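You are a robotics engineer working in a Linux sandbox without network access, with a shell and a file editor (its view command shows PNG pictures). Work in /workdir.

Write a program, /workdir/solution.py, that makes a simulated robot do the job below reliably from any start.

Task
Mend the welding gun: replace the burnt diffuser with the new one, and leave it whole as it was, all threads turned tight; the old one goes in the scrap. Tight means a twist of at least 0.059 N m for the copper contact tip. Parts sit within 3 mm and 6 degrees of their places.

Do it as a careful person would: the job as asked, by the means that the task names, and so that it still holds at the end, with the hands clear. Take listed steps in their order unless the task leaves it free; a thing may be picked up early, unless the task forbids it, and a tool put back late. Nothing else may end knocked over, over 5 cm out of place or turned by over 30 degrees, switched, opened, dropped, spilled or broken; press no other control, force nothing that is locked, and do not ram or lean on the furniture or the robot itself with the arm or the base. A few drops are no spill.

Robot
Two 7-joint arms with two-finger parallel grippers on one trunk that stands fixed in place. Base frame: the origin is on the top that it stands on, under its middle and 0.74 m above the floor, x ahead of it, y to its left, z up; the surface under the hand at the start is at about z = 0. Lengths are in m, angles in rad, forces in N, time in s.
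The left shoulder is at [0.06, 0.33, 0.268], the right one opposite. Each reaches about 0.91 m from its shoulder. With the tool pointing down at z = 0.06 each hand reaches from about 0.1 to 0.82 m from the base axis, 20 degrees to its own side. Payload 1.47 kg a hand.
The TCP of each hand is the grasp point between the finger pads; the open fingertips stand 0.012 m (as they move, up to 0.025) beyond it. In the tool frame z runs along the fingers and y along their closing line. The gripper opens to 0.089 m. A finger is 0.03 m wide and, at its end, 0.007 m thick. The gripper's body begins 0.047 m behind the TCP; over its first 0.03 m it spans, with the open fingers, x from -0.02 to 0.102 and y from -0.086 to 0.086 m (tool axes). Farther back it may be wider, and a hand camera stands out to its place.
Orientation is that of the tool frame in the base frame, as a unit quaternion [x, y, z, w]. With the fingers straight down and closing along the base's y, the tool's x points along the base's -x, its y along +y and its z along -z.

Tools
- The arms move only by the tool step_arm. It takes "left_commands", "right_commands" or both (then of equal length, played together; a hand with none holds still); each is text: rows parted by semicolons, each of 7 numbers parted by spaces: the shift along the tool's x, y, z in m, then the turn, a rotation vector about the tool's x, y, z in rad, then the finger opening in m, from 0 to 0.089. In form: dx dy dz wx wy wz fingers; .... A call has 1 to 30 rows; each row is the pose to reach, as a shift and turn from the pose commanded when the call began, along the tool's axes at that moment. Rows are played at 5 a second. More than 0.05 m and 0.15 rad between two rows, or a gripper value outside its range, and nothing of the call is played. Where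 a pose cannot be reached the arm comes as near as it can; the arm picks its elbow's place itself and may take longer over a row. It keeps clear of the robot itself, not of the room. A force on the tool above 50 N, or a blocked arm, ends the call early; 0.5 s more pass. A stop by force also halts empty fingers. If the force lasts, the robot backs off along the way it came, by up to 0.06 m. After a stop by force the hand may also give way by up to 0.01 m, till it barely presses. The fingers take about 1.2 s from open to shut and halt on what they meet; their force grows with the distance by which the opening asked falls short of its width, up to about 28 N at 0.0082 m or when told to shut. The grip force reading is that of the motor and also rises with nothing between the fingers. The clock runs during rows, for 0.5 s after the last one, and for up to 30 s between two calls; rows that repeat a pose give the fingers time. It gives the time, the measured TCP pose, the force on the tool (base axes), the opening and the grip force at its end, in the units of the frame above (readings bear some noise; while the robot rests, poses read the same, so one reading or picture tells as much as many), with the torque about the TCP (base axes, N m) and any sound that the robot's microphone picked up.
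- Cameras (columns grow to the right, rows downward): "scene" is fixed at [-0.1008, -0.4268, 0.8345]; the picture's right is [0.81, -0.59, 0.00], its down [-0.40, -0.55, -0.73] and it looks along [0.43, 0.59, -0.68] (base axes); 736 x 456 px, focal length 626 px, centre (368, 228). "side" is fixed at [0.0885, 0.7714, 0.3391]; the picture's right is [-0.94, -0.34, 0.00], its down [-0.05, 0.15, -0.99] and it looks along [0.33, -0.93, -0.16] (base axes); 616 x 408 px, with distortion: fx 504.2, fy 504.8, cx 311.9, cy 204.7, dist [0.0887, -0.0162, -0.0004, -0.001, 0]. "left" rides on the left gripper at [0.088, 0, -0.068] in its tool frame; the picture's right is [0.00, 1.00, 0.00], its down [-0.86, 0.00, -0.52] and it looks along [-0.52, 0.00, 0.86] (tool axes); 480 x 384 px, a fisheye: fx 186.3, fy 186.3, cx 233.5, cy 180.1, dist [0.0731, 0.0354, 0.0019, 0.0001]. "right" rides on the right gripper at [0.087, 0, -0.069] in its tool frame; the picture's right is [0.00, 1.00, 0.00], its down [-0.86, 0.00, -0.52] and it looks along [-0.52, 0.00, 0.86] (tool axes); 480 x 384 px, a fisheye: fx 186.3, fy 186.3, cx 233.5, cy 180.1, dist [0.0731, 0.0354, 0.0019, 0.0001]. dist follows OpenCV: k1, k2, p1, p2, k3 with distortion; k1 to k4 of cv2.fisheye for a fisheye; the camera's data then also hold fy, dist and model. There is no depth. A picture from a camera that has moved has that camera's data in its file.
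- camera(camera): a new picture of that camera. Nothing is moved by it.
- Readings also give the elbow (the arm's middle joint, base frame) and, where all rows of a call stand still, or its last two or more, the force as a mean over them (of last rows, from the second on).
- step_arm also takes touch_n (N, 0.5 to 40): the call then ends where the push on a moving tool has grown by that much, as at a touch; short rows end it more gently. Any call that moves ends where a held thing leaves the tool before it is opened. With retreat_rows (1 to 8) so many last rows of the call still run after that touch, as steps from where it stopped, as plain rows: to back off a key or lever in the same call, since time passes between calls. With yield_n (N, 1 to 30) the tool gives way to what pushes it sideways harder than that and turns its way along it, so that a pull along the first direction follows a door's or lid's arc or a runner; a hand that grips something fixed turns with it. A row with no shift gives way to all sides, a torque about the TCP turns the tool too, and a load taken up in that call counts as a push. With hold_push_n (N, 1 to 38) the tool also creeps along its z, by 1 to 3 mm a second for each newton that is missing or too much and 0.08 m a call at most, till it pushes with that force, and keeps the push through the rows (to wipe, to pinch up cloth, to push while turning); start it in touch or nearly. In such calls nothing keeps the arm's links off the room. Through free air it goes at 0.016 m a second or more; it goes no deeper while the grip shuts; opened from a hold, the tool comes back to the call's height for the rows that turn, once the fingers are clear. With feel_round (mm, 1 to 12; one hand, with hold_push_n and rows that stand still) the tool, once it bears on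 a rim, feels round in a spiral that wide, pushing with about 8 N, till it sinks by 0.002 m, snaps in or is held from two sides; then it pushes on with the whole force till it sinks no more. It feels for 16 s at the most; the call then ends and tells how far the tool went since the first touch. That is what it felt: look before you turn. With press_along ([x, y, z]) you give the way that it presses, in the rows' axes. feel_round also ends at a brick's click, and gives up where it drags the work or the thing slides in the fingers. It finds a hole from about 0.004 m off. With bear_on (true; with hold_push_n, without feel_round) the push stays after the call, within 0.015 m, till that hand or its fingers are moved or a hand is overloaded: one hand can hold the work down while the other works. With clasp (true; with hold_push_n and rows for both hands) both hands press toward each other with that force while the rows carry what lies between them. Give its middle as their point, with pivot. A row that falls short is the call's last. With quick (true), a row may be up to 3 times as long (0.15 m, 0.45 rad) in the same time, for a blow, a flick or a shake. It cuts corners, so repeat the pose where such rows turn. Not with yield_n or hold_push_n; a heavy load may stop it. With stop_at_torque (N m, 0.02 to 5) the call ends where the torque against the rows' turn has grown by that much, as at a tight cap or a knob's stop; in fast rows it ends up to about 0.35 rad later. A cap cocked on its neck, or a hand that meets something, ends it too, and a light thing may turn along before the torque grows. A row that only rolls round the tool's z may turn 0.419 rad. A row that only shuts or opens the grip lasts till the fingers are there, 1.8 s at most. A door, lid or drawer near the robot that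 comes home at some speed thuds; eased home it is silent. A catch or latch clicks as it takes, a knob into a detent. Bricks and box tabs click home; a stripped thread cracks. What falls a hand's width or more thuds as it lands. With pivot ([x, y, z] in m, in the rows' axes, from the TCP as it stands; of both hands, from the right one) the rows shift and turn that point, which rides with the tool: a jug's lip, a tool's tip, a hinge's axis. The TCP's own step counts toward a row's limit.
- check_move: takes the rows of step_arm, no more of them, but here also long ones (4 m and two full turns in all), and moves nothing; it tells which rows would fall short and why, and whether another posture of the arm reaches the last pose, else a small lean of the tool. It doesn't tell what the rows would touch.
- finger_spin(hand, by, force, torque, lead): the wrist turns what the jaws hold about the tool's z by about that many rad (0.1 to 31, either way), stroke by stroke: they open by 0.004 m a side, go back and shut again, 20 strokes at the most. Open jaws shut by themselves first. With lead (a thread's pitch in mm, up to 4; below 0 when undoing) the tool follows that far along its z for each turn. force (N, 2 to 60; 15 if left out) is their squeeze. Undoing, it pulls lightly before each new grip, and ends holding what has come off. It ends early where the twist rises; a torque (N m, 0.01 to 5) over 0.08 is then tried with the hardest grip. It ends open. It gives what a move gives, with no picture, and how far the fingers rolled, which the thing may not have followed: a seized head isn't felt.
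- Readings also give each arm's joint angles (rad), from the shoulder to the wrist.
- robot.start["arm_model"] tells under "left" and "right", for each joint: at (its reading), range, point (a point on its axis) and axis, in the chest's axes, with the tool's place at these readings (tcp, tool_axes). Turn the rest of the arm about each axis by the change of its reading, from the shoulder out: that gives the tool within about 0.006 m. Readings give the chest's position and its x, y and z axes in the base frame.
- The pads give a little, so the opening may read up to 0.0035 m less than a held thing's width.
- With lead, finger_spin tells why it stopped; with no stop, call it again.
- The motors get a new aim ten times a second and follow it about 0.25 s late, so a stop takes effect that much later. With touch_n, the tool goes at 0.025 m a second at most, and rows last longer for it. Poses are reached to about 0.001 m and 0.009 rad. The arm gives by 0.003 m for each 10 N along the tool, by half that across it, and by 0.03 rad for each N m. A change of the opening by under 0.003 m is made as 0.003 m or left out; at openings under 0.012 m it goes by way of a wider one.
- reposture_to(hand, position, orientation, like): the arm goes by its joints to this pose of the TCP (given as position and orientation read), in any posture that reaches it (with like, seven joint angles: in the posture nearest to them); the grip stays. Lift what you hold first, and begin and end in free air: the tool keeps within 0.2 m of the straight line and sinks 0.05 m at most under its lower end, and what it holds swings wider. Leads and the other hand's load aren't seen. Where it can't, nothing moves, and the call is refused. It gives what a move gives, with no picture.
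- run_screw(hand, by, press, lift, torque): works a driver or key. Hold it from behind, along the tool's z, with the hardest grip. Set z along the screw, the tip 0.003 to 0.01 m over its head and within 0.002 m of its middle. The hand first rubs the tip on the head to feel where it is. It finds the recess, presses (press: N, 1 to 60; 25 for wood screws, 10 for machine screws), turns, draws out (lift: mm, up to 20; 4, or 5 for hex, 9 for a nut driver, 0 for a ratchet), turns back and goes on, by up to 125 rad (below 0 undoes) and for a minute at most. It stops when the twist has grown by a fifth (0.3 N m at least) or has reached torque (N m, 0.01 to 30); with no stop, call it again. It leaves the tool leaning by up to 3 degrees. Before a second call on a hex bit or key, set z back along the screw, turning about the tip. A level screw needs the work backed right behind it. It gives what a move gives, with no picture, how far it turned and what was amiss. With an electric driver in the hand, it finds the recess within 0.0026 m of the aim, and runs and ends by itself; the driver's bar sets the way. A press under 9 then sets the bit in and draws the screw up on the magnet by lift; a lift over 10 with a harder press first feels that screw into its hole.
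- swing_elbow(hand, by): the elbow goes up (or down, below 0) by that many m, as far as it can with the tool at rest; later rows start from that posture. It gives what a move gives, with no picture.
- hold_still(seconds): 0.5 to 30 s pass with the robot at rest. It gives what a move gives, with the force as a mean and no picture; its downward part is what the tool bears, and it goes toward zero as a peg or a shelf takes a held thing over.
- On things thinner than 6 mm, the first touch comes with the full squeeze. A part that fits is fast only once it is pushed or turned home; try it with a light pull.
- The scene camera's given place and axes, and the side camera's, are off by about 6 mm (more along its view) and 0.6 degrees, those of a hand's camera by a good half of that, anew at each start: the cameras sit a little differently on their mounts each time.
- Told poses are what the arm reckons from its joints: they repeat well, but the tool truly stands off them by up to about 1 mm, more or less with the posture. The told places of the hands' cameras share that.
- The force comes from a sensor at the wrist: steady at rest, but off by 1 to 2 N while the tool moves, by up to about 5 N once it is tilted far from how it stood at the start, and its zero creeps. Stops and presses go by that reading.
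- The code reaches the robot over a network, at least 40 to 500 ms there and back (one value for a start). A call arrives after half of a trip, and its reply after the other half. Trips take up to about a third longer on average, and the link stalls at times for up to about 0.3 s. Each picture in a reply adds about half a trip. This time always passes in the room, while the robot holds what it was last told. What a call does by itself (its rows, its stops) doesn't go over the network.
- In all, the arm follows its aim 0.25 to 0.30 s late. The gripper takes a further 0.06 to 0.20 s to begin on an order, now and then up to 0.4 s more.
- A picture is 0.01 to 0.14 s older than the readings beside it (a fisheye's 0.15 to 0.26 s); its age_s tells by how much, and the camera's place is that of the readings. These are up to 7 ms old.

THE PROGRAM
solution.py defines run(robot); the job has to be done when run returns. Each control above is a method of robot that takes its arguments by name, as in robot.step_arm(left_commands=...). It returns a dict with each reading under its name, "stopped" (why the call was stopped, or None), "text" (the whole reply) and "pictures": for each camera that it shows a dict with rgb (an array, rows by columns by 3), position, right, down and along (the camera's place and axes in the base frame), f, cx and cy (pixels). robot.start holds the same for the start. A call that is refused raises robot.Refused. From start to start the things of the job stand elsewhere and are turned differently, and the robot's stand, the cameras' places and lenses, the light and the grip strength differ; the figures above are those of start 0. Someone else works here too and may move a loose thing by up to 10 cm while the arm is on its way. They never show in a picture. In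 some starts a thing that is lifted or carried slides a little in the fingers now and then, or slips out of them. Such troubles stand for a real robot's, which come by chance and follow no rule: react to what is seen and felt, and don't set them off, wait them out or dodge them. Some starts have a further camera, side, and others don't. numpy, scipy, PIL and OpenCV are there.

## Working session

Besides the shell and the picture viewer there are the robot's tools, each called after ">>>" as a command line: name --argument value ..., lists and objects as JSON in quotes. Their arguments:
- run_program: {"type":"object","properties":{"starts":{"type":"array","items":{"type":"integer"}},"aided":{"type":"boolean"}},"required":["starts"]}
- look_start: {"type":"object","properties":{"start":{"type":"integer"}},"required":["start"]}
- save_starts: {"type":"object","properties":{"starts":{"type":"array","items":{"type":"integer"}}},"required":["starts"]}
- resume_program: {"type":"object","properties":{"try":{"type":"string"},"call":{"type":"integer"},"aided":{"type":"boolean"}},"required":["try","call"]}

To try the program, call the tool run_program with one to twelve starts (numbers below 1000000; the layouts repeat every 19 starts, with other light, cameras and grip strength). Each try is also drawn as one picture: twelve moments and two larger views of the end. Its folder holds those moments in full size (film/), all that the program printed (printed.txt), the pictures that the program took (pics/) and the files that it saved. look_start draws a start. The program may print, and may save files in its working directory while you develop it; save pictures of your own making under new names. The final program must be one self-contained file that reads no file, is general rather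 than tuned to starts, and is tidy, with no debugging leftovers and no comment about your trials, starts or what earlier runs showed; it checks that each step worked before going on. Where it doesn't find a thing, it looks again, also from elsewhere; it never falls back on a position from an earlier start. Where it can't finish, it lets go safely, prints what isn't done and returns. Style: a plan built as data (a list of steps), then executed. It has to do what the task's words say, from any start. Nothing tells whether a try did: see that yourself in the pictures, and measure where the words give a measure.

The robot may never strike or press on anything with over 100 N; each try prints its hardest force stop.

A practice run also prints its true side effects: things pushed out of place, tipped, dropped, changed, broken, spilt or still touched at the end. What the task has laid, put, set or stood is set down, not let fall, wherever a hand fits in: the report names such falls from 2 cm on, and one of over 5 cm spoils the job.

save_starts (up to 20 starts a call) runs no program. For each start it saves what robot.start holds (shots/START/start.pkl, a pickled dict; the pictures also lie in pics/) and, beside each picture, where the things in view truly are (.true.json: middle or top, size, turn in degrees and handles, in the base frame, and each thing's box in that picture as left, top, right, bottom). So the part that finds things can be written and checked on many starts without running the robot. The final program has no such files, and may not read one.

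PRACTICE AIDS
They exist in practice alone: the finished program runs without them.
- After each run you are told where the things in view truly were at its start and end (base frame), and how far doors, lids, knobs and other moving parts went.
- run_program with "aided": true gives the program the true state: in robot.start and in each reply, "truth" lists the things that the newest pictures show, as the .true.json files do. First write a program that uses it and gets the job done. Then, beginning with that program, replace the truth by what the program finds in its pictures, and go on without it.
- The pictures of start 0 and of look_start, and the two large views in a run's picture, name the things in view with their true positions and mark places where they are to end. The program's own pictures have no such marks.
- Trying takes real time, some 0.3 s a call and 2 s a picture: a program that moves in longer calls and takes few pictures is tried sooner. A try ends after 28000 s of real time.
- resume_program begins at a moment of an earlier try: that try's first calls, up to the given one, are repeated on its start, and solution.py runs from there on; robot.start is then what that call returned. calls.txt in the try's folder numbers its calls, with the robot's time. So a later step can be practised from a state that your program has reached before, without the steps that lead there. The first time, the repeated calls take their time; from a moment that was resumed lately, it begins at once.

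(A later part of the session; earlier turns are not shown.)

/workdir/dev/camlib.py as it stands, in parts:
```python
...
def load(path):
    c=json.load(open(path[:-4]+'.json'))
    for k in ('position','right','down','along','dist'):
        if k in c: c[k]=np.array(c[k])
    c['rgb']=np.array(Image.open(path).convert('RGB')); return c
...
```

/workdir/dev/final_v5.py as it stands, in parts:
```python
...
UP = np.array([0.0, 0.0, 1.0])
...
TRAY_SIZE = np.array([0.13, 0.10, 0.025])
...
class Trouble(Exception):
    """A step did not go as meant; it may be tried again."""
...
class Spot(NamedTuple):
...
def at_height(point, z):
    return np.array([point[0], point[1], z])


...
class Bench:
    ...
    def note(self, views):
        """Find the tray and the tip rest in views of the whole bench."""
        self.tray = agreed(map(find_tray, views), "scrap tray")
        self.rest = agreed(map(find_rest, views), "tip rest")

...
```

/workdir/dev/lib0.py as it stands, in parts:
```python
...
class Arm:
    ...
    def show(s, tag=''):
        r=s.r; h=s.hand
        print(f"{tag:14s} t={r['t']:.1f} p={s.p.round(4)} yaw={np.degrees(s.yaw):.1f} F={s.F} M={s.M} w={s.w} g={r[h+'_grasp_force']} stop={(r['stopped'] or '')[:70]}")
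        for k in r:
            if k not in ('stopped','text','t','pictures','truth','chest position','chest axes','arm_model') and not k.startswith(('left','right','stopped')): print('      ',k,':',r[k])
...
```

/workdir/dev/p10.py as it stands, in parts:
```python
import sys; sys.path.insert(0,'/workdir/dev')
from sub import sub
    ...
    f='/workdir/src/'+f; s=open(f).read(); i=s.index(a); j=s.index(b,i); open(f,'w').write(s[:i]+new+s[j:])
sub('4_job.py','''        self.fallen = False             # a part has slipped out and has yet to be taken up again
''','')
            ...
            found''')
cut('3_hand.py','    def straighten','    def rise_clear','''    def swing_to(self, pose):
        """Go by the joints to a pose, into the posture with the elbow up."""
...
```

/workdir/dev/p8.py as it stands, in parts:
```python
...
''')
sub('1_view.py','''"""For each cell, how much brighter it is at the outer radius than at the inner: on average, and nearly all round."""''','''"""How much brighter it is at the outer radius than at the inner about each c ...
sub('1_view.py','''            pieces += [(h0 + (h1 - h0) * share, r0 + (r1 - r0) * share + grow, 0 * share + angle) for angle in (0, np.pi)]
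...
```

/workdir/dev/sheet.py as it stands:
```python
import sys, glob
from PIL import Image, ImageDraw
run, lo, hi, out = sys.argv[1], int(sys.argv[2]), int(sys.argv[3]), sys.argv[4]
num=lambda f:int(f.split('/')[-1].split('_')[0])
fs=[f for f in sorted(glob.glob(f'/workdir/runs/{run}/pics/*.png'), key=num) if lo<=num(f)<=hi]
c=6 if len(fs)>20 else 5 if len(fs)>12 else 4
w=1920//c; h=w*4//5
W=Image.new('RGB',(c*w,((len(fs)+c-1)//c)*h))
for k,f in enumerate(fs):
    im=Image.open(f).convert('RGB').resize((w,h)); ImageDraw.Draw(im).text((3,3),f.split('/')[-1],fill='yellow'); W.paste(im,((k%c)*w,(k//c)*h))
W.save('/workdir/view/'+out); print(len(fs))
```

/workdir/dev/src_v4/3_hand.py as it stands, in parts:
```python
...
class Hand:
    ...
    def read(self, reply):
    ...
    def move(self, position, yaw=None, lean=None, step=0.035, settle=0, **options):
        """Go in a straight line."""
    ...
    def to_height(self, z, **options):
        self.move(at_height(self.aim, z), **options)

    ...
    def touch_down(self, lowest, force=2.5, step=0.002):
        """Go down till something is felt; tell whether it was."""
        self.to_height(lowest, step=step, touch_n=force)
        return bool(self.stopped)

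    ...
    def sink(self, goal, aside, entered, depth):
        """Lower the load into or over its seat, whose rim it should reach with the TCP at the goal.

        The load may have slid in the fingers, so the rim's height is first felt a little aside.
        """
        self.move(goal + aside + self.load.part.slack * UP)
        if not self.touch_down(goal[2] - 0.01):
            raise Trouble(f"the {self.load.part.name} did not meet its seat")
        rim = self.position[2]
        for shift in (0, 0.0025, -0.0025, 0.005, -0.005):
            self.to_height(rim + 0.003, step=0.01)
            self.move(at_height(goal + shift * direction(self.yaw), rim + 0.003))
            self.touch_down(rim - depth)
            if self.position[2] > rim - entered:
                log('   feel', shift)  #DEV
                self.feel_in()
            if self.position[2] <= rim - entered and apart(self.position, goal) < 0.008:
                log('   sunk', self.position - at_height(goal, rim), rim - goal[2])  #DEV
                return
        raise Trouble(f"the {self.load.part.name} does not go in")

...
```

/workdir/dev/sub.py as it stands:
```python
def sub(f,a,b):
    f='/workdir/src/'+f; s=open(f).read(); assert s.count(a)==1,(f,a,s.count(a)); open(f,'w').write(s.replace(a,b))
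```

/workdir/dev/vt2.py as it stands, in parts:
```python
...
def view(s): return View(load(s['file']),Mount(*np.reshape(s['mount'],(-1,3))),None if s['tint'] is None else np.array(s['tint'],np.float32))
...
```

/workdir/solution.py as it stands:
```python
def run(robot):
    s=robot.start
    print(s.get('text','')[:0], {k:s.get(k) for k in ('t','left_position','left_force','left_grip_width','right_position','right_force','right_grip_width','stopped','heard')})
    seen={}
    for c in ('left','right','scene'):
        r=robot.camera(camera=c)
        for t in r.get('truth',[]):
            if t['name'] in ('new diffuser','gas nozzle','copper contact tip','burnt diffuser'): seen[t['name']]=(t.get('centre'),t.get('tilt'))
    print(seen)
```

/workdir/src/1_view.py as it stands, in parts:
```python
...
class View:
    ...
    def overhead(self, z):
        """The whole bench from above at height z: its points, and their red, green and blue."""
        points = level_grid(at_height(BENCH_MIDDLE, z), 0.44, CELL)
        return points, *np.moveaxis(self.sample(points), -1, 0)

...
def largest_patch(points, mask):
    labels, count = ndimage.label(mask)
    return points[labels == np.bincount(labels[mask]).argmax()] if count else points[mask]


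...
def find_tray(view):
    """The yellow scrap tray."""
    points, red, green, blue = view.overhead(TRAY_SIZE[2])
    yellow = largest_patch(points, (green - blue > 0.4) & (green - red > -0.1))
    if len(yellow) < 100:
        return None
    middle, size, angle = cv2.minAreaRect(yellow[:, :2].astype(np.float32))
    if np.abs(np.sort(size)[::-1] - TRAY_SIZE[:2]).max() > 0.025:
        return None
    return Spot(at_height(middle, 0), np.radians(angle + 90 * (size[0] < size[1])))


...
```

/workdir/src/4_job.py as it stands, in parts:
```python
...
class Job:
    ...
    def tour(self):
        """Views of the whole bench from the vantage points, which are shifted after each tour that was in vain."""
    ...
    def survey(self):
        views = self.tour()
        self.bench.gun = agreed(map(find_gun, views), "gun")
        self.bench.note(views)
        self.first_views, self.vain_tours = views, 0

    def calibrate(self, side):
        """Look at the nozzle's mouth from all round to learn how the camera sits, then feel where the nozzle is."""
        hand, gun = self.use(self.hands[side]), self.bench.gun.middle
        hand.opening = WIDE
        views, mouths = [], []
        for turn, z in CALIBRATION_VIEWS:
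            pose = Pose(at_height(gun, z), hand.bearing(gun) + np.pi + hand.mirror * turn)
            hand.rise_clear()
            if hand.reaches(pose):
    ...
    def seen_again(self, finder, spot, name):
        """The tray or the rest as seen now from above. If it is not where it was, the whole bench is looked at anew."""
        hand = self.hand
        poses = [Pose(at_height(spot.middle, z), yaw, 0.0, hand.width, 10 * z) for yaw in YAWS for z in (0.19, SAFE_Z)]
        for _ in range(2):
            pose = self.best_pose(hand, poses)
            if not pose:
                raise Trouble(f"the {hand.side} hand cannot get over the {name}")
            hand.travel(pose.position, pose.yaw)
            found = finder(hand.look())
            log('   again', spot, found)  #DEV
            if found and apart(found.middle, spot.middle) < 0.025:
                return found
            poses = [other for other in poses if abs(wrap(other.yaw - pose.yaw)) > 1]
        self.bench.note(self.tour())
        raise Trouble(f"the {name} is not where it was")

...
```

>>> resume_program --try "046_start119" --call 398 --aided true

```text
start 119: the program ran to its end; ended at 656 s after 3 calls; force stops 0; side effects: contact tip is still touched; picture: runs/049_start119/film.png
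truly, at the start (base frame, m): new diffuser middle [0.146, -0.022, 0.01], turned -135.0 degrees; copper contact tip middle [0.175, -0.1, 0.146], turned -90.0 degrees; gas nozzle middle [0.175, -0.1, 0.134], turned -90.0 degrees; scrap top [0.263, -0.073, 0.004], turned -44.0 degrees; leaflet middle [0.52, -0.133, 0.133], turned -87.0 degrees; welding wire carton middle [0.54, -0.56, 0.03], turned -94.0 degrees; scrap tray middle [0.263, -0.073, 0.013], turned -44.0 degrees
truly, at the end (base frame, m): new diffuser middle [0.175, -0.1, 0.124], turned 143.0 degrees; copper contact tip middle [0.175, -0.1, 0.15], turned 150.0 degrees; gas nozzle middle [0.17, 0.081, 0.036], turned -60.0 degrees; burnt diffuser middle [0.264, -0.068, 0.014], turned -3.0 degrees; scrap top [0.263, -0.073, 0.004], turned -44.0 degrees; scrap tray middle [0.263, -0.073, 0.013], turned -44.0 degrees; tip rest middle [0.28, -0.249, 0.009], turned -90.0 degrees; leaflet middle [0.52, -0.133, 0.133], turned -87.0 degrees; tip dip tin middle [0.56, 0.3, 0.028], turned -78.0 degrees
 {'t': 654.6, 'left_position': [0.3296, 0.42, 0.3598], 'left_force': [-0.1, -0.2, -0.2], 'left_grip_width': 0.0889, 'right_position': [0.174, -0.1, 0.1652], 'right_force': [-0.6, 0.1, 0.4], 'right_grip_width': 0.0141, 'stopped': 'stopped in row 3 (right hand): it sank and bears again, or is held from two sides; the commanded pose is now the measured one', 'heard': None}
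{'new diffuser': ([0.175, -0.1, 0.124], 0), 'copper contact tip': ([0.175, -0.1, 0.15], 0), 'gas nozzle': ([0.17, 0.081, 0.036], 0), 'burnt diffuser': ([0.264, -0.068, 0.014], 0)}
```

>>> resume_program --try "046_start119" --call 399 --aided true

```text
start 119: the program ran to its end; ended at 657 s after 3 calls; force stops 0; side effects: contact tip is still touched; picture: runs/050_start119/film.png
truly, at the start (base frame, m): new diffuser middle [0.146, -0.022, 0.01], turned -135.0 degrees; copper contact tip middle [0.175, -0.1, 0.146], turned -90.0 degrees; gas nozzle middle [0.175, -0.1, 0.134], turned -90.0 degrees; scrap top [0.263, -0.073, 0.004], turned -44.0 degrees; leaflet middle [0.52, -0.133, 0.133], turned -87.0 degrees; welding wire carton middle [0.54, -0.56, 0.03], turned -94.0 degrees; scrap tray middle [0.263, -0.073, 0.013], turned -44.0 degrees
truly, at the end (base frame, m): new diffuser middle [0.175, -0.1, 0.124], turned 143.0 degrees; copper contact tip middle [0.175, -0.1, 0.154], turned 149.0 degrees; gas nozzle middle [0.17, 0.081, 0.036], turned -60.0 degrees; burnt diffuser middle [0.264, -0.068, 0.014], turned -3.0 degrees; scrap top [0.263, -0.073, 0.004], turned -44.0 degrees; scrap tray middle [0.263, -0.073, 0.013], turned -44.0 degrees; tip rest middle [0.28, -0.249, 0.009], turned -90.0 degrees; leaflet middle [0.52, -0.133, 0.133], turned -87.0 degrees; tip dip tin middle [0.56, 0.3, 0.028], turned -78.0 degrees
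 {'t': 655.6, 'left_position': [0.3296, 0.4201, 0.3598], 'left_force': [-0.2, 0.0, -0.2], 'left_grip_width': 0.0889, 'right_position': [0.1742, -0.1002, 0.1695], 'right_force': [-0.5, -0.4, -0.6], 'right_grip_width': 0.0141, 'stopped': None, 'heard': None}
{'new diffuser': ([0.175, -0.1, 0.124], 0), 'copper contact tip': ([0.175, -0.1, 0.154], 0), 'gas nozzle': ([0.17, 0.081, 0.036], 0), 'burnt diffuser': ([0.264, -0.068, 0.014], 0)}
```

>>> resume_program --try "046_start119" --call 402 --aided true

```text
start 119: the program ran to its end; ended at 667 s after 3 calls; force stops 0; side effects: contact tip is still touched; picture: runs/051_start119/film.png
truly, at the start (base frame, m): new diffuser middle [0.146, -0.022, 0.01], turned -135.0 degrees; copper contact tip middle [0.175, -0.1, 0.146], turned -90.0 degrees; gas nozzle middle [0.175, -0.1, 0.134], turned -90.0 degrees; scrap top [0.263, -0.073, 0.004], turned -44.0 degrees; leaflet middle [0.52, -0.133, 0.133], turned -87.0 degrees; welding wire carton middle [0.54, -0.56, 0.03], turned -94.0 degrees; scrap tray middle [0.263, -0.073, 0.013], turned -44.0 degrees
truly, at the end (base frame, m): new diffuser middle [0.175, -0.1, 0.124], turned 143.0 degrees; copper contact tip middle [0.175, -0.1, 0.15], turned 150.0 degrees; gas nozzle middle [0.17, 0.081, 0.036], turned -60.0 degrees; burnt diffuser middle [0.264, -0.068, 0.014], turned -3.0 degrees; scrap top [0.263, -0.073, 0.004], turned -44.0 degrees; scrap tray middle [0.263, -0.073, 0.013], turned -44.0 degrees; tip rest middle [0.28, -0.249, 0.009], turned -90.0 degrees; leaflet middle [0.52, -0.133, 0.133], turned -87.0 degrees; tip dip tin middle [0.56, 0.3, 0.028], turned -78.0 degrees
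 {'t': 666.4, 'left_position': [0.3296, 0.4201, 0.3598], 'left_force': [0.0, -0.1, -0.1], 'left_grip_width': 0.0889, 'right_position': [0.1744, -0.1003, 0.1652], 'right_force': [-0.9, 0.3, 0.1], 'right_grip_width': 0.0141, 'stopped': 'stopped in row 3 (right hand): it sank and bears again, or is held from two sides; the commanded pose is now the measured one', 'heard': None}
{'new diffuser': ([0.175, -0.1, 0.124], 0), 'copper contact tip': ([0.175, -0.1, 0.15], 0), 'gas nozzle': ([0.17, 0.081, 0.036], 0), 'burnt diffuser': ([0.264, -0.068, 0.014], 0)}
```

```bash
cd /workdir && ls -la runs/046_start119 runs/049_start119; sed -n 388,402p runs/049_start119/calls.txt; grep -h -B7 "sunk" runs/04[0-7]*/log.txt | grep -A7 "stopped in row 1[0-9]" | grep -v "width\|bring\|--" | cut -c1-120 | head -70
```

```text
runs/046_start119:
total 1664
drwxr-xr-x   4 agent agent    4096 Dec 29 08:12 .
drwxr-xr-x 207 agent agent   12288 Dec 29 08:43 ..
-rw-r--r--   1 agent agent   12165 Jan  1  1970 calls.txt
drwxr-xr-x   2 agent agent    4096 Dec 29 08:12 film
-rw-r--r--   1 agent agent 1593735 Jan  1  1970 film.png
drwxr-xr-x   2 agent agent    4096 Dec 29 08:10 pics
-rw-r--r--   1 agent agent     296 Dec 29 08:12 printed.txt
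-rw-r--r--   1 agent agent   64660 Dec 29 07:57 solution.py

runs/049_start119:
total 1004
drwxr-xr-x   4 agent agent   4096 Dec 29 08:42 .
drwxr-xr-x 207 agent agent  12288 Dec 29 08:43 ..
-rw-r--r--   1 agent agent   8277 Jan  1  1970 calls.txt
drwxr-xr-x   2 agent agent   4096 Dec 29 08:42 film
-rw-r--r--   1 agent agent 981717 Jan  1  1970 film.png
drwxr-xr-x   2 agent agent   4096 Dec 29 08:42 pics
-rw-r--r--   1 agent agent    553 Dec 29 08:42 printed.txt
-rw-r--r--   1 agent agent    491 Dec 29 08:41 solution.py
388 631.9 s step_arm
389 633.9 s step_arm
390 638.6 s step_arm
391 640.3 s step_arm
392 641.5 s step_arm
393 642.4 s step_arm
394 646.6 s step_arm
395 647.5 s step_arm
396 648.7 s step_arm
397 650.5 s step_arm
398 654.6 s step_arm
399 654.8 s camera
400 655.1 s camera
401 655.4 s camera
    left 682.1 [0.225  0.0039 0.1629] 0.0185 [-0.6 -0.6  0.5] None stopped in row 10 (left hand): the force on the tool 
    left 685.7 [ 0.225  -0.0001  0.1632] 0.0185 [-1.1 -0.4  0.3] None stopped in row 4 (left hand): the force on the too
   feel 0
    left 690.9 [0.225  0.0008 0.1426] 0.0185 [-0.9 -1.4  0.6] None stopped in row 3 (left hand): it sank and bears again
   sunk [ 0.0002  0.0005 -0.0203] -0.00010000000000001674
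   stands new diffuser [0.0234 0.1204 0.    ] [0.024  0.1207 0.    ]
    left 759.5 [0.2721 0.0014 0.1626] 0.0189 [ 0.3  0.5 -1. ] None stopped in row 11 (left hand): the force on the tool 
    left 762.4 [ 0.2749 -0.0009  0.1627] 0.0189 [ 0.2  0.6 -1. ] None stopped in row 4 (left hand): the force on the too
   feel 0
    left 775.7 [ 0.2752 -0.0004  0.1426] 0.0189 [ 0.3  0.6 -0.6] None stopped in row 3 (left hand): it sank and bears ag
   sunk [-0.    0.   -0.02] -0.00040000000000001146
   stands contact tip [0.3881 0.0187 0.    ] [0.3881 0.018  0.    ]
    left 824.1 [ 0.279  -0.0027  0.17  ] 0.0155 [ 0.1  0.7 -0.9] None stopped in row 17 (left hand): the force on the to
    left 827.0 [ 0.2754 -0.0008  0.1697] 0.0155 [ 0.2  0.7 -0.8] None stopped in row 4 (left hand): the force on the too
   feel 0
    left 835.0 [0.2767 0.0016 0.166 ] 0.0144 [ 0.2  0.  -0.6] None stopped in row 3 (left hand): it sank and bears again
   sunk [ 0.0015  0.002  -0.004 ] 0.0010000000000000009
   stands new diffuser [0.4367 0.012  0.    ] [0.437  0.0121 0.    ]
      bore 0.0063 [0.437  0.0121 0.02  ] 0.76
    left 858.0 [ 0.2713 -0.0481  0.1634] 0.0186 [-1.4 -0.3  1.2] None stopped in row 11 (left hand): the force on the to
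    left 863.2 [ 0.2753 -0.0494  0.1432] 0.0186 [-1.   0.3  0.8] None stopped in row 14 (left hand): the force on the to
   sunk [ 0.0005  0.0002 -0.0202] 0.0003999999999999837
   stands contact tip [0.3705 0.0243 0.    ] [0.3707 0.0253 0.    ]
      outline contact tip False [0.3706 0.0245 0.02  ] [0. 0. 1.] 0.99
   stands contact tip [0.3707 0.0253 0.    ] [0.3706 0.0245 0.    ]
    right 1170.0 [ 0.2782 -0.0471  0.1692] 0.0163 [0.7 0.2 0. ] None stopped in row 17 (right hand): the force on the to
    right 1173.4 [ 0.2754 -0.0491  0.1653] 0.0163 [ 0.4 -0.2  0. ] None stopped in row 6 (right hand): the force on the 
   sunk [ 0.     -0.0002 -0.0039] 0.00019999999999997797
   reposture [-1.306, 1.087, 2.197, 2.274, -0.808, 1.669, -0.407]
   pose right 2 (array([ 0.378 , -0.2017,  0.0417]), np.float64(4.71238898038469), np.float64(1.0799310885968814), 0.027
   reposture [-1.293, 1.058, 2.241, 2.199, -0.766, 1.723, -0.421]
         TRUE copper contact tip [0.378, -0.177, 0.086] 0 -150.0
    right 607.5 [ 0.3785 -0.2136  0.0488] 0.0101 [ 0.2 -0.6  0.4] None stopped in row 17 (right hand): the force on the 
    right 611.7 [ 0.3786 -0.2011  0.0424] 0.0101 [ 0.1 -0.3  0.3] None stopped in row 7 (right hand): the force on the t
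   sunk [ 0.0002  0.0004 -0.0064] -0.0009242185234903041
   reposture [2.337, -0.857, -0.852, 2.334, -0.607, 1.477, 0.454]
    left 1060.7 [ 0.2746 -0.0464  0.1642] 0.0185 [0.2 0.2 0.9] None stopped in row 10 (left hand): the force on the tool
    left 1064.0 [ 0.2747 -0.0494  0.1641] 0.0185 [0.1 0.  0.7] None stopped in row 4 (left hand): the force on the tool 
   feel 0
    left 1071.7 [ 0.2736 -0.0501  0.1438] 0.0185 [0.  0.2 1.2] None stopped in row 3 (left hand): it sank and bears agai
   sunk [-0.0011 -0.0003 -0.0204] 0.0012000000000000066
    right 1156.3 [ 0.2751 -0.0502  0.1743] 0.0101 [ 1.2  1.  -0.4] None stopped in row 3 (right hand): it sank and bears
    right 1159.7 [ 0.2743 -0.0482  0.1784] 0.0101 [ 0.1  0.  -0.1] None stopped in row 3 (right hand): the force on the 
    right 1312.8 [ 0.3804 -0.1652  0.0524] 0.0101 [ 0.1 -0.2  0.1] None stopped in row 18 (right hand): the force on the
    right 1316.2 [ 0.3801 -0.1534  0.0522] 0.0101 [-0.1 -0.3  0.3] None stopped in row 4 (right hand): the force on the 
   feel 0
    right 1337.0 [ 0.3799 -0.1557  0.0499] 0.0101 [-0.1  0.1  0.4] None stopped in row 4 (right hand): the force on the 
   feel 0.0025
   sunk [-0.0015 -0.0035 -0.0058] -5.6298347474573185e-05
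         TRUE copper contact tip [0.38, -0.199, 0.162] 61 107.0
    right 1452.8 [ 0.3824 -0.2152  0.0504] 0.0101 [0.5 0.  0.1] None stopped in row 17 (right hand): the force on the to
    right 1456.8 [ 0.382  -0.2032  0.0429] 0.0101 [-0.3 -1.6  1.7] None stopped in row 7 (right hand): the force on the 
   sunk [-0.0001 -0.0001 -0.0075] 0.0006757814765096654
   stands contact tip [ 0.3813 -0.177   0.01  ] [ 0.3813 -0.1775  0.01  ]
    right 1489.4 [ 0.2782 -0.0487  0.1693] 0.0143 [0.2 0.1 0.4] None stopped in row 17 (right hand): the force on the to
    right 1492.9 [ 0.2759 -0.0499  0.1688] 0.0143 [ 0.2 -0.3 -0.7] None stopped in row 4 (right hand): the force on the 
   feel 0
    right 1498.5 [ 0.2753 -0.0506  0.1655] 0.0143 [1.  0.3 0.1] None stopped in row 3 (right hand): it sank and bears ag
   sunk [ 0.     -0.0007 -0.0038] 0.0002999999999999947
    right 1073.0 [0.2243 0.0474 0.1634] 0.0178 [-0.3  0.2  1.1] None stopped in row 10 (right hand): the force on the to
    right 1076.4 [0.2241 0.0505 0.1632] 0.0178 [-0.2  0.4  0.8] None stopped in row 4 (right hand): the force on the too
   feel 0
    right 1082.1 [0.2249 0.0505 0.143 ] 0.0178 [-0.7  0.3  1.2] None stopped in row 3 (right hand): it sank and bears ag
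   sunk [ 0.0007 -0.     -0.0204] 0.0003999999999999837
   stands contact tip [0.37   0.2779 0.    ] [0.3687 0.2792 0.    ]
      outline contact tip False [0.3694 0.278  0.02  ] [0. 0. 1.] 0.96
    left 1142.2 [0.2275 0.0472 0.1689] 0.0164 [-0.6  0.1  1.3] None stopped in row 18 (left hand): the force on the tool
    left 1145.9 [0.2251 0.0502 0.1652] 0.0164 [ 0.3 -0.1  1.4] None stopped in row 5 (left hand): the force on the tool 
   sunk [ 0.0007  0.0004 -0.0037] -0.00010000000000001674
         TRUE copper contact tip [0.33, -0.15, 0.175] 0 90.0
```

```bash
cd /workdir && python3 - <<'E'
import glob,re,numpy as np
for f in sorted(glob.glob('runs/0[3-9]*/log.txt')):
    T=open(f).read()
    if 'STEP push' not in T or int(f[5:8])<37: continue
    S=T[T.index('STEP push'):]; S=S[:S.index('STEP draw')] if 'STEP draw' in S else S
    L=S.split('\n'); sn=[]
    for i,l in enumerate(L):
        if 'snap' in l:
            nx=L[i+1].split(); v=re.findall(r'-?\d+\.\d*',L[i+1]); pv=re.findall(r'-?\d+\.\d*',L[i-1]); sn.append((nx[0],pv[5] if len(pv)>5 else None))
    tops=[round((float(x)-.17)*1000,1) for x in re.findall(r'top gas nozzle (\S+)',S)]
    pr=[re.findall(r'-?\d+\.\d*',l) for l in L if l.strip().startswith('press')]
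    print(f[5:18],sn,tops,len(pr),pr[-1][3:] if pr else None)
E
cat > dev/pull.py <<'E'
import numpy as np
def run(robot):
    s=robot.start
    side='left' if s['left_grip_width']<0.01 else 'right'
    print(side,s[side+'_position'],s[side+'_force'])
    def go(rows,**k):
        r=robot.step_arm(**{side+'_commands':rows},**k); return r
    r=go('0 0 -0.01 0 0 0 0;0 0 -0.01 0 0 0 0.042;'+';'.join(['0 0 -0.01 0 0 0 0.042']*4))
    print([(t['name'],t.get('centre'),t.get('tilt')) for t in robot.camera(camera=side).get('truth',[]) if 'nozzle' in t['name']])
    dz=r[side+'_position'][2]-0.150
    r=go(';'.join(f'0 0 {dz*(k+1)/8:.4f} 0 0 0 0.042' for k in range(8)))
    f0=r[side+'_force'][2]
    r=go('0 0 0 0 0 0 0;0 0 0 0 0 0 0')
    for k in range(26):
        r=go('0 0 -0.0007 0 0 0 0;0 0 -0.0007 0 0 0 0')
        print(r[side+'_position'][2],round(r[side+'_force'][2]-f0,1),r.get('heard'),end=' | ')
E
cp dev/pull.py solution.py
```

```text
037_start76/l [('strain', '7.8')] [1.5, 0.5] 0 None
037_start79/l [('strain', '10.4')] [1.3, 0.2] 0 None
038_start80/l [('strain', '7.')] [0.4] 0 None
038_start81/l [('strain', '7.8')] [0.7, 0.1] 0 None
038_start83/l [('strain', '9.2')] [0.2] 0 None
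038_start84/l [('strain', '10.8')] [0.5, 0.3] 0 None
039_start86/l [('press', '15.1')] [3.1, 0.2] 16 ['-3.4', '8.', '35.']
039_start87/l [('strain', '13.7')] [0.8, 0.2] 14 ['-7.6', '-1.4', '34.6']
039_start88/l [('strain', '14.3')] [0.9, 0.2] 15 ['-3.5', '-6.8', '35.3']
039_start89/l [('strain', '11.')] [0.5, 0.1] 13 ['-6.5', '-2.9', '35.9']
039_start90/l [('strain', '12.7')] [1.3, 0.2] 15 ['-8.1', '-2.5', '37.1']
039_start91/l [('strain', '7.')] [0.5, 0.3] 13 ['-1.3', '8.6', '34.4']
039_start92/l [('strain', '10.')] [0.4, 0.1] 15 ['1.8', '-9.1', '35.8']
039_start93/l [('strain', '8.1')] [0.8, 0.1] 14 ['-6.7', '6.8', '35.7']
039_start94/l [('strain', '6.7')] [0.9, -0.2] 14 ['-5.6', '5.4', '37.2']
039_start95/l [('strain', '13.4')] [0.9, -0.0] 14 ['-3.8', '9.6', '37.']
039_start96/l [('strain', '12.4')] [0.8, -0.3] 14 ['-8.', '-7.2', '36.1']
039_start97/l [('strain', '11.9')] [0.5, -0.1] 14 ['-5.9', '-7.9', '36.6']
040_start78/l [('strain', '9.6')] [0.7, 0.2] 14 ['0.3', '9.', '34.5']
040_start82/l [('strain', '10.5')] [1.3, 0.2] 14 ['-0.4', '-7.1', '35.6']
040_start87/l [('strain', '12.2')] [0.4, -0.1] 15 ['-6.8', '5.5', '36.4']
040_start88/l [('strain', '14.')] [1.0, -0.2] 14 ['-5.5', '7.9', '37.']
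042_start85/l [('strain', '6.9')] [0.9, 0.1] 14 ['-5.', '7.', '35.2']
042_start90/l [('strain', '11.')] [1.4, -0.1] 14 ['-8.', '-7.1', '36.5']
042_start91/l [('strain', '7.8')] [0.6, -0.0] 14 ['-1.5', '9.4', '36.7']
042_start93/l [('strain', '8.9')] [0.7, -0.1] 14 ['-6.8', '5.5', '35.']
043_start60/l [('strain', '12.2')] [0.7, 0.1] 16 ['-5.3', '-1.', '35.8']
043_start95/l [('press', '19.4')] [3.5, -0.4] 16 ['-4.1', '10.4', '36.4']
043_start96/l [('strain', '11.5')] [0.5, -0.0] 15 ['-1.4', '5.', '35.4']
043_start97/l [('strain', '13.9')] [0.6, -0.1] 14 ['-0.4', '10.5', '34.6']
043_start98/l [('strain', '8.2')] [0.9, -0.0] 14 ['-7.1', '6.8', '34.9']
043_start99/l [('strain', '9.1')] [1.0, -0.0] 14 ['-9.2', '-1.', '36.1']
044_start61/l [('strain', '11.8')] [0.6, -0.4] 14 ['-5.4', '-6.8', '35.7']
044_start62/l [('strain', '11.9')] [0.5, -0.3] 14 ['-8.1', '-5.3', '37.7']
047_start107/ [('strain', '10.9')] [0.3, -0.1] 14 ['-5.5', '-7.6', '34.6']
047_start119/ [('strain', '7.6')] [1.1, -0.2] 14 ['-3.3', '-9.6', '38.1']
```

>>> resume_program --try "046_start107" --call 536 --aided true

```text
start 107: the program ran to its end; ended at 838 s after 30 calls; force stops 0; side effects: gas nozzle is still touched; picture: runs/052_start107/film.png
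truly, at the start (base frame, m): new diffuser middle [0.05, 0.18, 0.01], turned -100.0 degrees; copper contact tip middle [0.225, 0.05, 0.146], turned -90.0 degrees; gas nozzle middle [0.225, 0.05, 0.134], turned -90.0 degrees; scrap top [0.312, 0.12, 0.004], turned -143.0 degrees; tip rest middle [0.33, -0.1, 0.009], turned -90.0 degrees; leaflet middle [0.554, 0.007, 0.133], turned -95.0 degrees; scrap tray middle [0.312, 0.12, 0.013], turned -143.0 degrees
truly, at the end (base frame, m): new diffuser middle [0.226, 0.05, 0.124], turned -161.0 degrees; gas nozzle middle [0.226, 0.049, 0.153], turned -59.0 degrees; burnt diffuser middle [0.315, 0.121, 0.014], turned -120.0 degrees; scrap top [0.312, 0.12, 0.004], turned -143.0 degrees; scrap tray middle [0.312, 0.12, 0.013], turned -143.0 degrees; tip rest middle [0.33, -0.1, 0.009], turned -90.0 degrees; leaflet middle [0.554, 0.007, 0.133], turned -95.0 degrees; tip dip tin middle [0.61, 0.45, 0.028], turned -78.0 degrees
right [0.2251, 0.0502, 0.1954] [-0.6, 0.0, 0.7]
[('gas nozzle', [0.226, 0.05, 0.135], 2)]
0.1502 -2.9 None | 0.1502 -5.6 None | 0.1502 -6.5 None | 0.1502 -8.9 None | 0.1503 -11.0 None | 0.1503 -10.8 None | 0.1504 -13.0 None | 0.1512 -13.2 None | 0.1514 -14.2 None | 0.1514 -13.9 None | 0.1528 -15.8 None | 0.1528 -17.2 None | 0.1593 -5.3 None | 0.1593 -5.3 None | 0.1614 1.7 pop | 0.1615 -0.1 None | 0.1615 -0.2 None | 0.1622 -0.8 None | 0.1636 -1.2 None | 0.1644 -1.2 None | 0.165 -0.9 None | 0.1658 -1.1 None | 0.1667 -1.0 None | 0.1672 -1.1 None | 0.168 -1.1 None | 0.1689 -0.9 None |
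```

```bash
cd /workdir && rm -rf dev/src_v5 && cp -r src dev/src_v5 && sed -n 190,216p src/3_hand.py && python3 - <<'E'
import sys; sys.path.insert(0,'/workdir/dev')
from sub import sub
sub('1_view.py','''    """The yellow scrap tray."""
    points, red, green, blue = view.overhead(TRAY_SIZE[2])
    yellow = largest_patch(points, (green - blue > 0.4) & (green - red > -0.1))
    if len(yellow) < 100:
        return None
    middle, size, angle = cv2.minAreaRect(yellow[:, :2].astype(np.float32))
    if np.abs(np.sort(size)[::-1] - TRAY_SIZE[:2]).max() > 0.025:
        return None
    return Spot(at_height(middle, 0), np.radians(angle + 90 * (size[0] < size[1])))
''','''    """The scrap tray, which is known by its size and by a yellow that may be pale or deep."""
    points, _, green, blue = view.overhead(TRAY_SIZE[2])
    for depth in (0.3, 0.45, 0.6):
        yellow = largest_patch(points, green - blue > depth)
        if len(yellow) < 100:
            break
        middle, size, angle = cv2.minAreaRect(yellow[:, :2].astype(np.float32))
        if np.abs(np.sort(size)[::-1] - TRAY_SIZE[:2]).max() < 0.025:
            return Spot(at_height(middle, 0), np.radians(angle + 90 * (size[0] < size[1])))
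    return None
''')
sub('4_job.py','''    def calibrate(self, side):''','''    def look_round(self):
        """New views of the whole bench; the tray and the tip rest are noted again as far as they show."""
        views = self.tour()
        with suppress(Trouble):
            self.bench.note(views)
        return views

    def calibrate(self, side):''')
sub('4_job.py','''        views = self.tour()
        with suppress(Trouble):
            self.bench.note(views)
        points =''','''        views = self.look_round()
        points =''')
sub('4_job.py','''        self.bench.note(self.tour())
        raise Trouble(f"the {name} is not where it was")''','''        self.look_round()
        raise Trouble(f"the {name} was not seen where it had been")''')
sub('3_hand.py','''        The load may have slid in the fingers, so the rim's height is first felt a little aside.
        """
        self.move(goal + aside + self.load.part.slack * UP)
        if not self.touch_down(goal[2] - 0.01):
            raise Trouble(f"the {self.load.part.name} did not meet its seat")
        rim = self.position[2]
        for shift in (0, 0.0025, -0.0025, 0.005, -0.005):
            self.to_height(rim + 0.003, step=0.01)
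''','''        The load may slide in the fingers, so before each attempt the rim's height is felt a little aside.
        """
        clear = goal[2] + self.load.part.slack
        for shift in (0, 0.0025, -0.0025, 0.005, -0.005):
            self.to_height(clear, step=0.01)
            self.move(at_height(goal + aside, clear))
            if not self.touch_down(goal[2] - 0.01):
                raise Trouble(f"the {self.load.part.name} did not meet its seat")
            rim = self.position[2]
            self.to_height(rim + 0.003, step=0.01)
''')
E
bash dev/build.sh final && diff dev/final_v5.py solution.py; awk 'length>120' solution.py | wc -l; python3 -m pyflakes solution.py 2>/dev/null
```

```text
    def feel_in(self):
        """Search round for the way in, with the load bearing on a rim."""
        self.play([(self.aim, self.aim_axes)] * 3, hold_push_n=5, feel_round=3,
                  press_along=(self.aim_axes.T @ -UP).tolist())

    def sink(self, goal, aside, entered, depth):
        """Lower the load into or over its seat, whose rim it should reach with the TCP at the goal.

        The load may have slid in the fingers, so the rim's height is first felt a little aside.
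        """
        self.move(goal + aside + self.load.part.slack * UP)
        if not self.touch_down(goal[2] - 0.01):
            raise Trouble(f"the {self.load.part.name} did not meet its seat")
        rim = self.position[2]
        for shift in (0, 0.0025, -0.0025, 0.005, -0.005):
            self.to_height(rim + 0.003, step=0.01)
            self.move(at_height(goal + shift * direction(self.yaw), rim + 0.003))
            self.touch_down(rim - depth)
            if self.position[2] > rim - entered:
                log('   feel', shift)  #DEV
                self.feel_in()
            if self.position[2] <= rim - entered and apart(self.position, goal) < 0.008:
                log('   sunk', self.position - at_height(goal, rim), rim - goal[2])  #DEV
                return
        raise Trouble(f"the {self.load.part.name} does not go in")

    def strain(self, rise, rest_force, turn=0.0):
1358 solution.py
317,325c317,326
<     """The yellow scrap tray."""
<     points, red, green, blue = view.overhead(TRAY_SIZE[2])
<     yellow = largest_patch(points, (green - blue > 0.4) & (green - red > -0.1))
<     if len(yellow) < 100:
<         return None
<     middle, size, angle = cv2.minAreaRect(yellow[:, :2].astype(np.float32))
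<     if np.abs(np.sort(size)[::-1] - TRAY_SIZE[:2]).max() > 0.025:
<         return None
<     return Spot(at_height(middle, 0), np.radians(angle + 90 * (size[0] < size[1])))
---
>     """The scrap tray, which is known by its size and by a yellow that may be pale or deep."""
>     points, _, green, blue = view.overhead(TRAY_SIZE[2])
>     for depth in (0.3, 0.45, 0.6):
>         yellow = largest_patch(points, green - blue > depth)
>         if len(yellow) < 100:
>             break
>         middle, size, angle = cv2.minAreaRect(yellow[:, :2].astype(np.float32))
>         if np.abs(np.sort(size)[::-1] - TRAY_SIZE[:2]).max() < 0.025:
>             return Spot(at_height(middle, 0), np.radians(angle + 90 * (size[0] < size[1])))
>     return None
765c766
<         The load may have slid in the fingers, so the rim's height is first felt a little aside.
---
>         The load may slide in the fingers, so before each attempt the rim's height is felt a little aside.
767,770c768
<         self.move(goal + aside + self.load.part.slack * UP)
<         if not self.touch_down(goal[2] - 0.01):
<             raise Trouble(f"the {self.load.part.name} did not meet its seat")
<         rim = self.position[2]
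---
>         clear = goal[2] + self.load.part.slack
771a770,774
>             self.to_height(clear, step=0.01)
>             self.move(at_height(goal + aside, clear))
>             if not self.touch_down(goal[2] - 0.01):
>                 raise Trouble(f"the {self.load.part.name} did not meet its seat")
>             rim = self.position[2]
864a868,874
>     def look_round(self):
>         """New views of the whole bench; the tray and the tip rest are noted again as far as they show."""
>         views = self.tour()
>         with suppress(Trouble):
>             self.bench.note(views)
>         return views
> 
956,958c966
<         views = self.tour()
<         with suppress(Trouble):
<             self.bench.note(views)
---
>         views = self.look_round()
1004,1005c1012,1013
<         self.bench.note(self.tour())
<         raise Trouble(f"the {name} is not where it was")
---
>         self.look_round()
>         raise Trouble(f"the {name} was not seen where it had been")
0
```

>>> run_program --starts '[123,124,125,126,127,128,129,130,131,132,133,134]'

```text
start 123: the program ran to its end; ended at 898 s after 473 calls; force stops 0; side effects: none; picture: runs/053_start123/film.png
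truly, at the start (base frame, m): new diffuser middle [0.164, 0.067, 0.01], turned -38.0 degrees; copper contact tip middle [0.225, 0.0, 0.146], turned -90.0 degrees; gas nozzle middle [0.225, 0.0, 0.134], turned -90.0 degrees; scrap top [0.235, 0.25, 0.004], turned -90.0 degrees; leaflet middle [0.548, -0.075, 0.133], turned -78.0 degrees; scrap tray middle [0.235, 0.25, 0.013], turned -90.0 degrees; tip rest middle [0.33, -0.15, 0.009], turned -90.0 degrees
truly, at the end (base frame, m): new diffuser middle [0.225, 0.0, 0.124], turned 157.0 degrees; gas nozzle middle [0.225, 0.0, 0.134], turned 8.0 degrees; burnt diffuser middle [0.235, 0.249, 0.014], turned 60.0 degrees; scrap top [0.235, 0.25, 0.004], turned -90.0 degrees; scrap tray middle [0.235, 0.25, 0.013], turned -90.0 degrees; welding wire carton middle [0.59, -0.46, 0.03], turned -94.0 degrees; tip dip tin middle [0.61, 0.4, 0.028], turned -78.0 degrees; tip rest middle [0.33, -0.15, 0.009], turned -90.0 degrees
The gun is mended.

start 124: the program ran to its end; ended at 850 s after 485 calls; force stops 0; side effects: none; picture: runs/053_start124/film.png
truly, at the start (base frame, m): new diffuser middle [0.147, -0.032, 0.01], turned -146.0 degrees; copper contact tip middle [0.275, 0.0, 0.146], turned -90.0 degrees; gas nozzle middle [0.275, 0.0, 0.134], turned -90.0 degrees; scrap top [0.207, 0.131, 0.004], turned 69.0 degrees; tip rest middle [0.38, -0.15, 0.009], turned -90.0 degrees; scrap tray middle [0.207, 0.131, 0.013], turned 69.0 degrees; leaflet middle [0.573, -0.094, 0.133], turned -74.0 degrees
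truly, at the end (base frame, m): new diffuser middle [0.275, 0.0, 0.124], turned 108.0 degrees; gas nozzle middle [0.275, 0.0, 0.134], turned -73.0 degrees; burnt diffuser middle [0.211, 0.131, 0.014], turned -45.0 degrees; scrap top [0.207, 0.131, 0.004], turned 69.0 degrees; tip rest middle [0.38, -0.15, 0.009], turned -90.0 degrees
The gun is mended.

start 125: the program ran to its end; ended at 886 s after 475 calls; force stops 0; side effects: none; picture: runs/053_start125/film.png
truly, at the start (base frame, m): new diffuser middle [0.202, -0.024, 0.01], turned 72.0 degrees; copper contact tip middle [0.275, -0.05, 0.146], turned -90.0 degrees; gas nozzle middle [0.275, -0.05, 0.134], turned -90.0 degrees; scrap top [0.285, 0.2, 0.004], turned -90.0 degrees; leaflet middle [0.594, -0.113, 0.133], turned -99.0 degrees; tip rest middle [0.38, -0.2, 0.009], turned -90.0 degrees; scrap tray middle [0.285, 0.2, 0.013], turned -90.0 degrees
truly, at the end (base frame, m): new diffuser middle [0.275, -0.05, 0.124], turned -123.0 degrees; gas nozzle middle [0.275, -0.05, 0.134], turned -22.0 degrees; burnt diffuser middle [0.285, 0.2, 0.014], turned 60.0 degrees; scrap top [0.285, 0.2, 0.004], turned -90.0 degrees; tip rest middle [0.38, -0.2, 0.009], turned -90.0 degrees; scrap tray middle [0.285, 0.2, 0.013], turned -90.0 degrees
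The gun is mended.

start 126: the program ran to its end; ended at 754 s after 544 calls; force stops 0; side effects: none; picture: runs/053_start126/film.png
truly, at the start (base frame, m): new diffuser middle [0.05, 0.18, 0.01], turned -100.0 degrees; copper contact tip middle [0.225, 0.05, 0.146], turned -90.0 degrees; gas nozzle middle [0.225, 0.05, 0.134], turned -90.0 degrees; scrap top [0.312, 0.12, 0.004], turned -143.0 degrees; tip dip tin middle [0.61, 0.45, 0.028], turned -78.0 degrees; leaflet middle [0.554, 0.007, 0.133], turned -95.0 degrees; tip rest middle [0.33, -0.1, 0.009], turned -90.0 degrees
truly, at the end (base frame, m): new diffuser middle [0.225, 0.05, 0.124], turned -161.0 degrees; gas nozzle middle [0.225, 0.05, 0.134], turned -90.0 degrees; burnt diffuser middle [0.313, 0.121, 0.014], turned -120.0 degrees; scrap top [0.312, 0.12, 0.004], turned -143.0 degrees; welding wire carton middle [0.59, -0.41, 0.03], turned -94.0 degrees; tip dip tin middle [0.61, 0.45, 0.028], turned -78.0 degrees
The gun is mended.

start 127: the program ran to its end; ended at 839 s after 504 calls; force stops 0; side effects: none; picture: runs/053_start127/film.png
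truly, at the start (base frame, m): new diffuser middle [0.222, -0.118, 0.01], turned -120.0 degrees; gas nozzle middle [0.275, -0.15, 0.134], turned -90.0 degrees; scrap top [0.337, -0.033, 0.004], turned -155.0 degrees; scrap tray middle [0.337, -0.033, 0.013], turned -155.0 degrees; leaflet middle [0.544, -0.139, 0.133], turned -89.0 degrees; tip rest middle [0.38, -0.3, 0.009], turned -90.0 degrees
truly, at the end (base frame, m): new diffuser middle [0.275, -0.15, 0.124], turned 76.0 degrees; copper contact tip middle [0.275, -0.15, 0.146], turned -92.0 degrees; gas nozzle middle [0.275, -0.15, 0.134], turned -115.0 degrees; burnt diffuser middle [0.34, -0.033, 0.014], turned -61.0 degrees; scrap top [0.337, -0.033, 0.004], turned -155.0 degrees; tip rest middle [0.38, -0.3, 0.009], turned -90.0 degrees; leaflet middle [0.544, -0.139, 0.133], turned -89.0 degrees
The gun is mended.

start 128: the program ran to its end; ended at 902 s after 490 calls; force stops 0; side effects: none; picture: runs/053_start128/film.png
truly, at the start (base frame, m): new diffuser middle [0.19, -0.001, 0.01], turned -6.0 degrees; copper contact tip middle [0.275, -0.05, 0.146], turned -90.0 degrees; gas nozzle middle [0.275, -0.05, 0.134], turned -90.0 degrees; scrap top [0.232, 0.155, 0.004], turned 84.0 degrees; tip rest middle [0.38, -0.2, 0.009], turned -90.0 degrees; leaflet middle [0.596, -0.107, 0.133], turned -83.0 degrees; scrap tray middle [0.232, 0.155, 0.013], turned 84.0 degrees
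truly, at the end (base frame, m): new diffuser middle [0.275, -0.05, 0.124], turned -68.0 degrees; copper contact tip middle [0.275, -0.05, 0.146], turned 101.0 degrees; gas nozzle middle [0.275, -0.05, 0.134], turned -89.0 degrees; burnt diffuser middle [0.234, 0.156, 0.014], turned -44.0 degrees; scrap top [0.232, 0.155, 0.004], turned 84.0 degrees; tip rest middle [0.38, -0.2, 0.009], turned -90.0 degrees
The gun is mended.

start 129: the program ran to its end; ended at 755 s after 470 calls; force stops 0; side effects: none; picture: runs/053_start129/film.png
truly, at the start (base frame, m): new diffuser middle [0.427, 0.065, 0.01], turned -167.0 degrees; copper contact tip middle [0.275, 0.05, 0.146], turned -90.0 degrees; gas nozzle middle [0.275, 0.05, 0.134], turned -90.0 degrees; scrap top [0.217, 0.168, 0.004], turned 144.0 degrees; tip rest middle [0.38, -0.1, 0.009], turned -90.0 degrees; leaflet middle [0.626, -0.031, 0.133], turned -94.0 degrees; scrap tray middle [0.217, 0.168, 0.013], turned 144.0 degrees
truly, at the end (base frame, m): new diffuser middle [0.275, 0.05, 0.124], turned -164.0 degrees; gas nozzle middle [0.275, 0.05, 0.134], turned -84.0 degrees; burnt diffuser middle [0.217, 0.166, 0.014], turned -89.0 degrees; scrap top [0.217, 0.168, 0.004], turned 144.0 degrees; scrap tray middle [0.217, 0.168, 0.013], turned 144.0 degrees
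The gun is mended.

start 130: the program ran to its end; ended at 832 s after 471 calls; force stops 0; side effects: none; picture: runs/053_start130/film.png
truly, at the start (base frame, m): new diffuser middle [0.307, 0.028, 0.01], turned 31.0 degrees; copper contact tip middle [0.275, -0.05, 0.146], turned -90.0 degrees; gas nozzle middle [0.275, -0.05, 0.134], turned -90.0 degrees; scrap top [0.163, 0.034, 0.004], turned 131.0 degrees; tip rest middle [0.38, -0.2, 0.009], turned -90.0 degrees; leaflet middle [0.581, -0.157, 0.133], turned -76.0 degrees
truly, at the end (base frame, m): new diffuser middle [0.275, -0.05, 0.124], turned -135.0 degrees; gas nozzle middle [0.275, -0.05, 0.134], turned -69.0 degrees; burnt diffuser middle [0.165, 0.034, 0.014], turned -15.0 degrees; scrap top [0.163, 0.034, 0.004], turned 131.0 degrees; tip rest middle [0.38, -0.2, 0.009], turned -90.0 degrees
The gun is mended.

start 131: the program ran to its end; ended at 788 s after 475 calls; force stops 0; side effects: none; picture: runs/053_start131/film.png
truly, at the start (base frame, m): new diffuser middle [0.352, -0.073, 0.01], turned 40.0 degrees; copper contact tip middle [0.225, 0.0, 0.146], turned -90.0 degrees; gas nozzle middle [0.225, 0.0, 0.134], turned -90.0 degrees; scrap top [0.278, 0.092, 0.004], turned -85.0 degrees; scrap tray middle [0.278, 0.092, 0.013], turned -85.0 degrees; leaflet middle [0.526, -0.109, 0.133], turned -101.0 degrees; tip rest middle [0.33, -0.15, 0.009], turned -90.0 degrees
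truly, at the end (base frame, m): new diffuser middle [0.225, 0.0, 0.124], turned -51.0 degrees; copper contact tip middle [0.225, 0.0, 0.146], turned -137.0 degrees; gas nozzle middle [0.225, 0.0, 0.134], turned -75.0 degrees; scrap top [0.278, 0.092, 0.004], turned -85.0 degrees; welding wire carton middle [0.59, -0.46, 0.03], turned -94.0 degrees; tip dip tin middle [0.61, 0.4, 0.028], turned -78.0 degrees; tip rest middle [0.33, -0.15, 0.009], turned -90.0 degrees
The gun is mended.

start 132: the program ran to its end; ended at 838 s after 484 calls; force stops 0; side effects: none; picture: runs/053_start132/film.png
truly, at the start (base frame, m): new diffuser middle [0.125, 0.059, 0.01], turned -134.0 degrees; copper contact tip middle [0.275, 0.05, 0.146], turned -90.0 degrees; gas nozzle middle [0.275, 0.05, 0.134], turned -90.0 degrees; scrap top [0.331, 0.144, 0.004], turned 102.0 degrees; tip rest middle [0.38, -0.1, 0.009], turned -90.0 degrees; scrap tray middle [0.331, 0.144, 0.013], turned 102.0 degrees; leaflet middle [0.608, -0.009, 0.133], turned -102.0 degrees
truly, at the end (base frame, m): new diffuser middle [0.275, 0.05, 0.124], turned 128.0 degrees; gas nozzle middle [0.275, 0.05, 0.134], turned -86.0 degrees; burnt diffuser middle [0.33, 0.144, 0.014], turned 15.0 degrees; scrap top [0.331, 0.144, 0.004], turned 102.0 degrees; scrap tray middle [0.331, 0.144, 0.013], turned 102.0 degrees
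The gun is mended.

start 133: the program ran to its end; ended at 815 s after 473 calls; force stops 0; side effects: none; picture: runs/053_start133/film.png
truly, at the start (base frame, m): new diffuser middle [0.379, 0.004, 0.01], turned 100.0 degrees; copper contact tip middle [0.275, 0.05, 0.146], turned -90.0 degrees; gas nozzle middle [0.275, 0.05, 0.134], turned -90.0 degrees; scrap top [0.194, 0.104, 0.004], turned 170.0 degrees; leaflet middle [0.547, 0.015, 0.133], turned -91.0 degrees; tip rest middle [0.38, -0.1, 0.009], turned -90.0 degrees; scrap tray middle [0.194, 0.104, 0.013], turned 170.0 degrees
truly, at the end (base frame, m): new diffuser middle [0.275, 0.05, 0.124], turned 83.0 degrees; gas nozzle middle [0.275, 0.05, 0.134], turned -74.0 degrees; burnt diffuser middle [0.194, 0.102, 0.014], turned -59.0 degrees; scrap top [0.194, 0.104, 0.004], turned 170.0 degrees
The gun is mended.

start 134: the program ran to its end; ended at 732 s after 459 calls; force stops 0; side effects: none; picture: runs/053_start134/film.png
truly, at the start (base frame, m): new diffuser middle [0.086, -0.052, 0.01], turned 109.0 degrees; copper contact tip middle [0.225, 0.0, 0.146], turned -90.0 degrees; gas nozzle middle [0.225, 0.0, 0.134], turned -90.0 degrees; scrap top [0.11, 0.102, 0.004], turned -88.0 degrees; leaflet middle [0.526, -0.012, 0.133], turned -84.0 degrees; tip rest middle [0.33, -0.15, 0.009], turned -90.0 degrees
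truly, at the end (base frame, m): new diffuser middle [0.225, 0.0, 0.124], turned 94.0 degrees; gas nozzle middle [0.224, 0.0, 0.135], turned -68.0 degrees; burnt diffuser middle [0.111, 0.102, 0.014], turned -89.0 degrees; scrap top [0.11, 0.102, 0.004], turned -88.0 degrees; welding wire carton middle [0.59, -0.46, 0.03], turned -94.0 degrees; tip rest middle [0.33, -0.15, 0.009], turned -90.0 degrees
The gun is mended.
```

```bash
cd /workdir && cmp solution.py runs/053_start134/solution.py && echo same && cp solution.py dev/final_v6.py && python3 dev/sheet.py 053_start131 280 700 s131.png
```

```text
same
11
```

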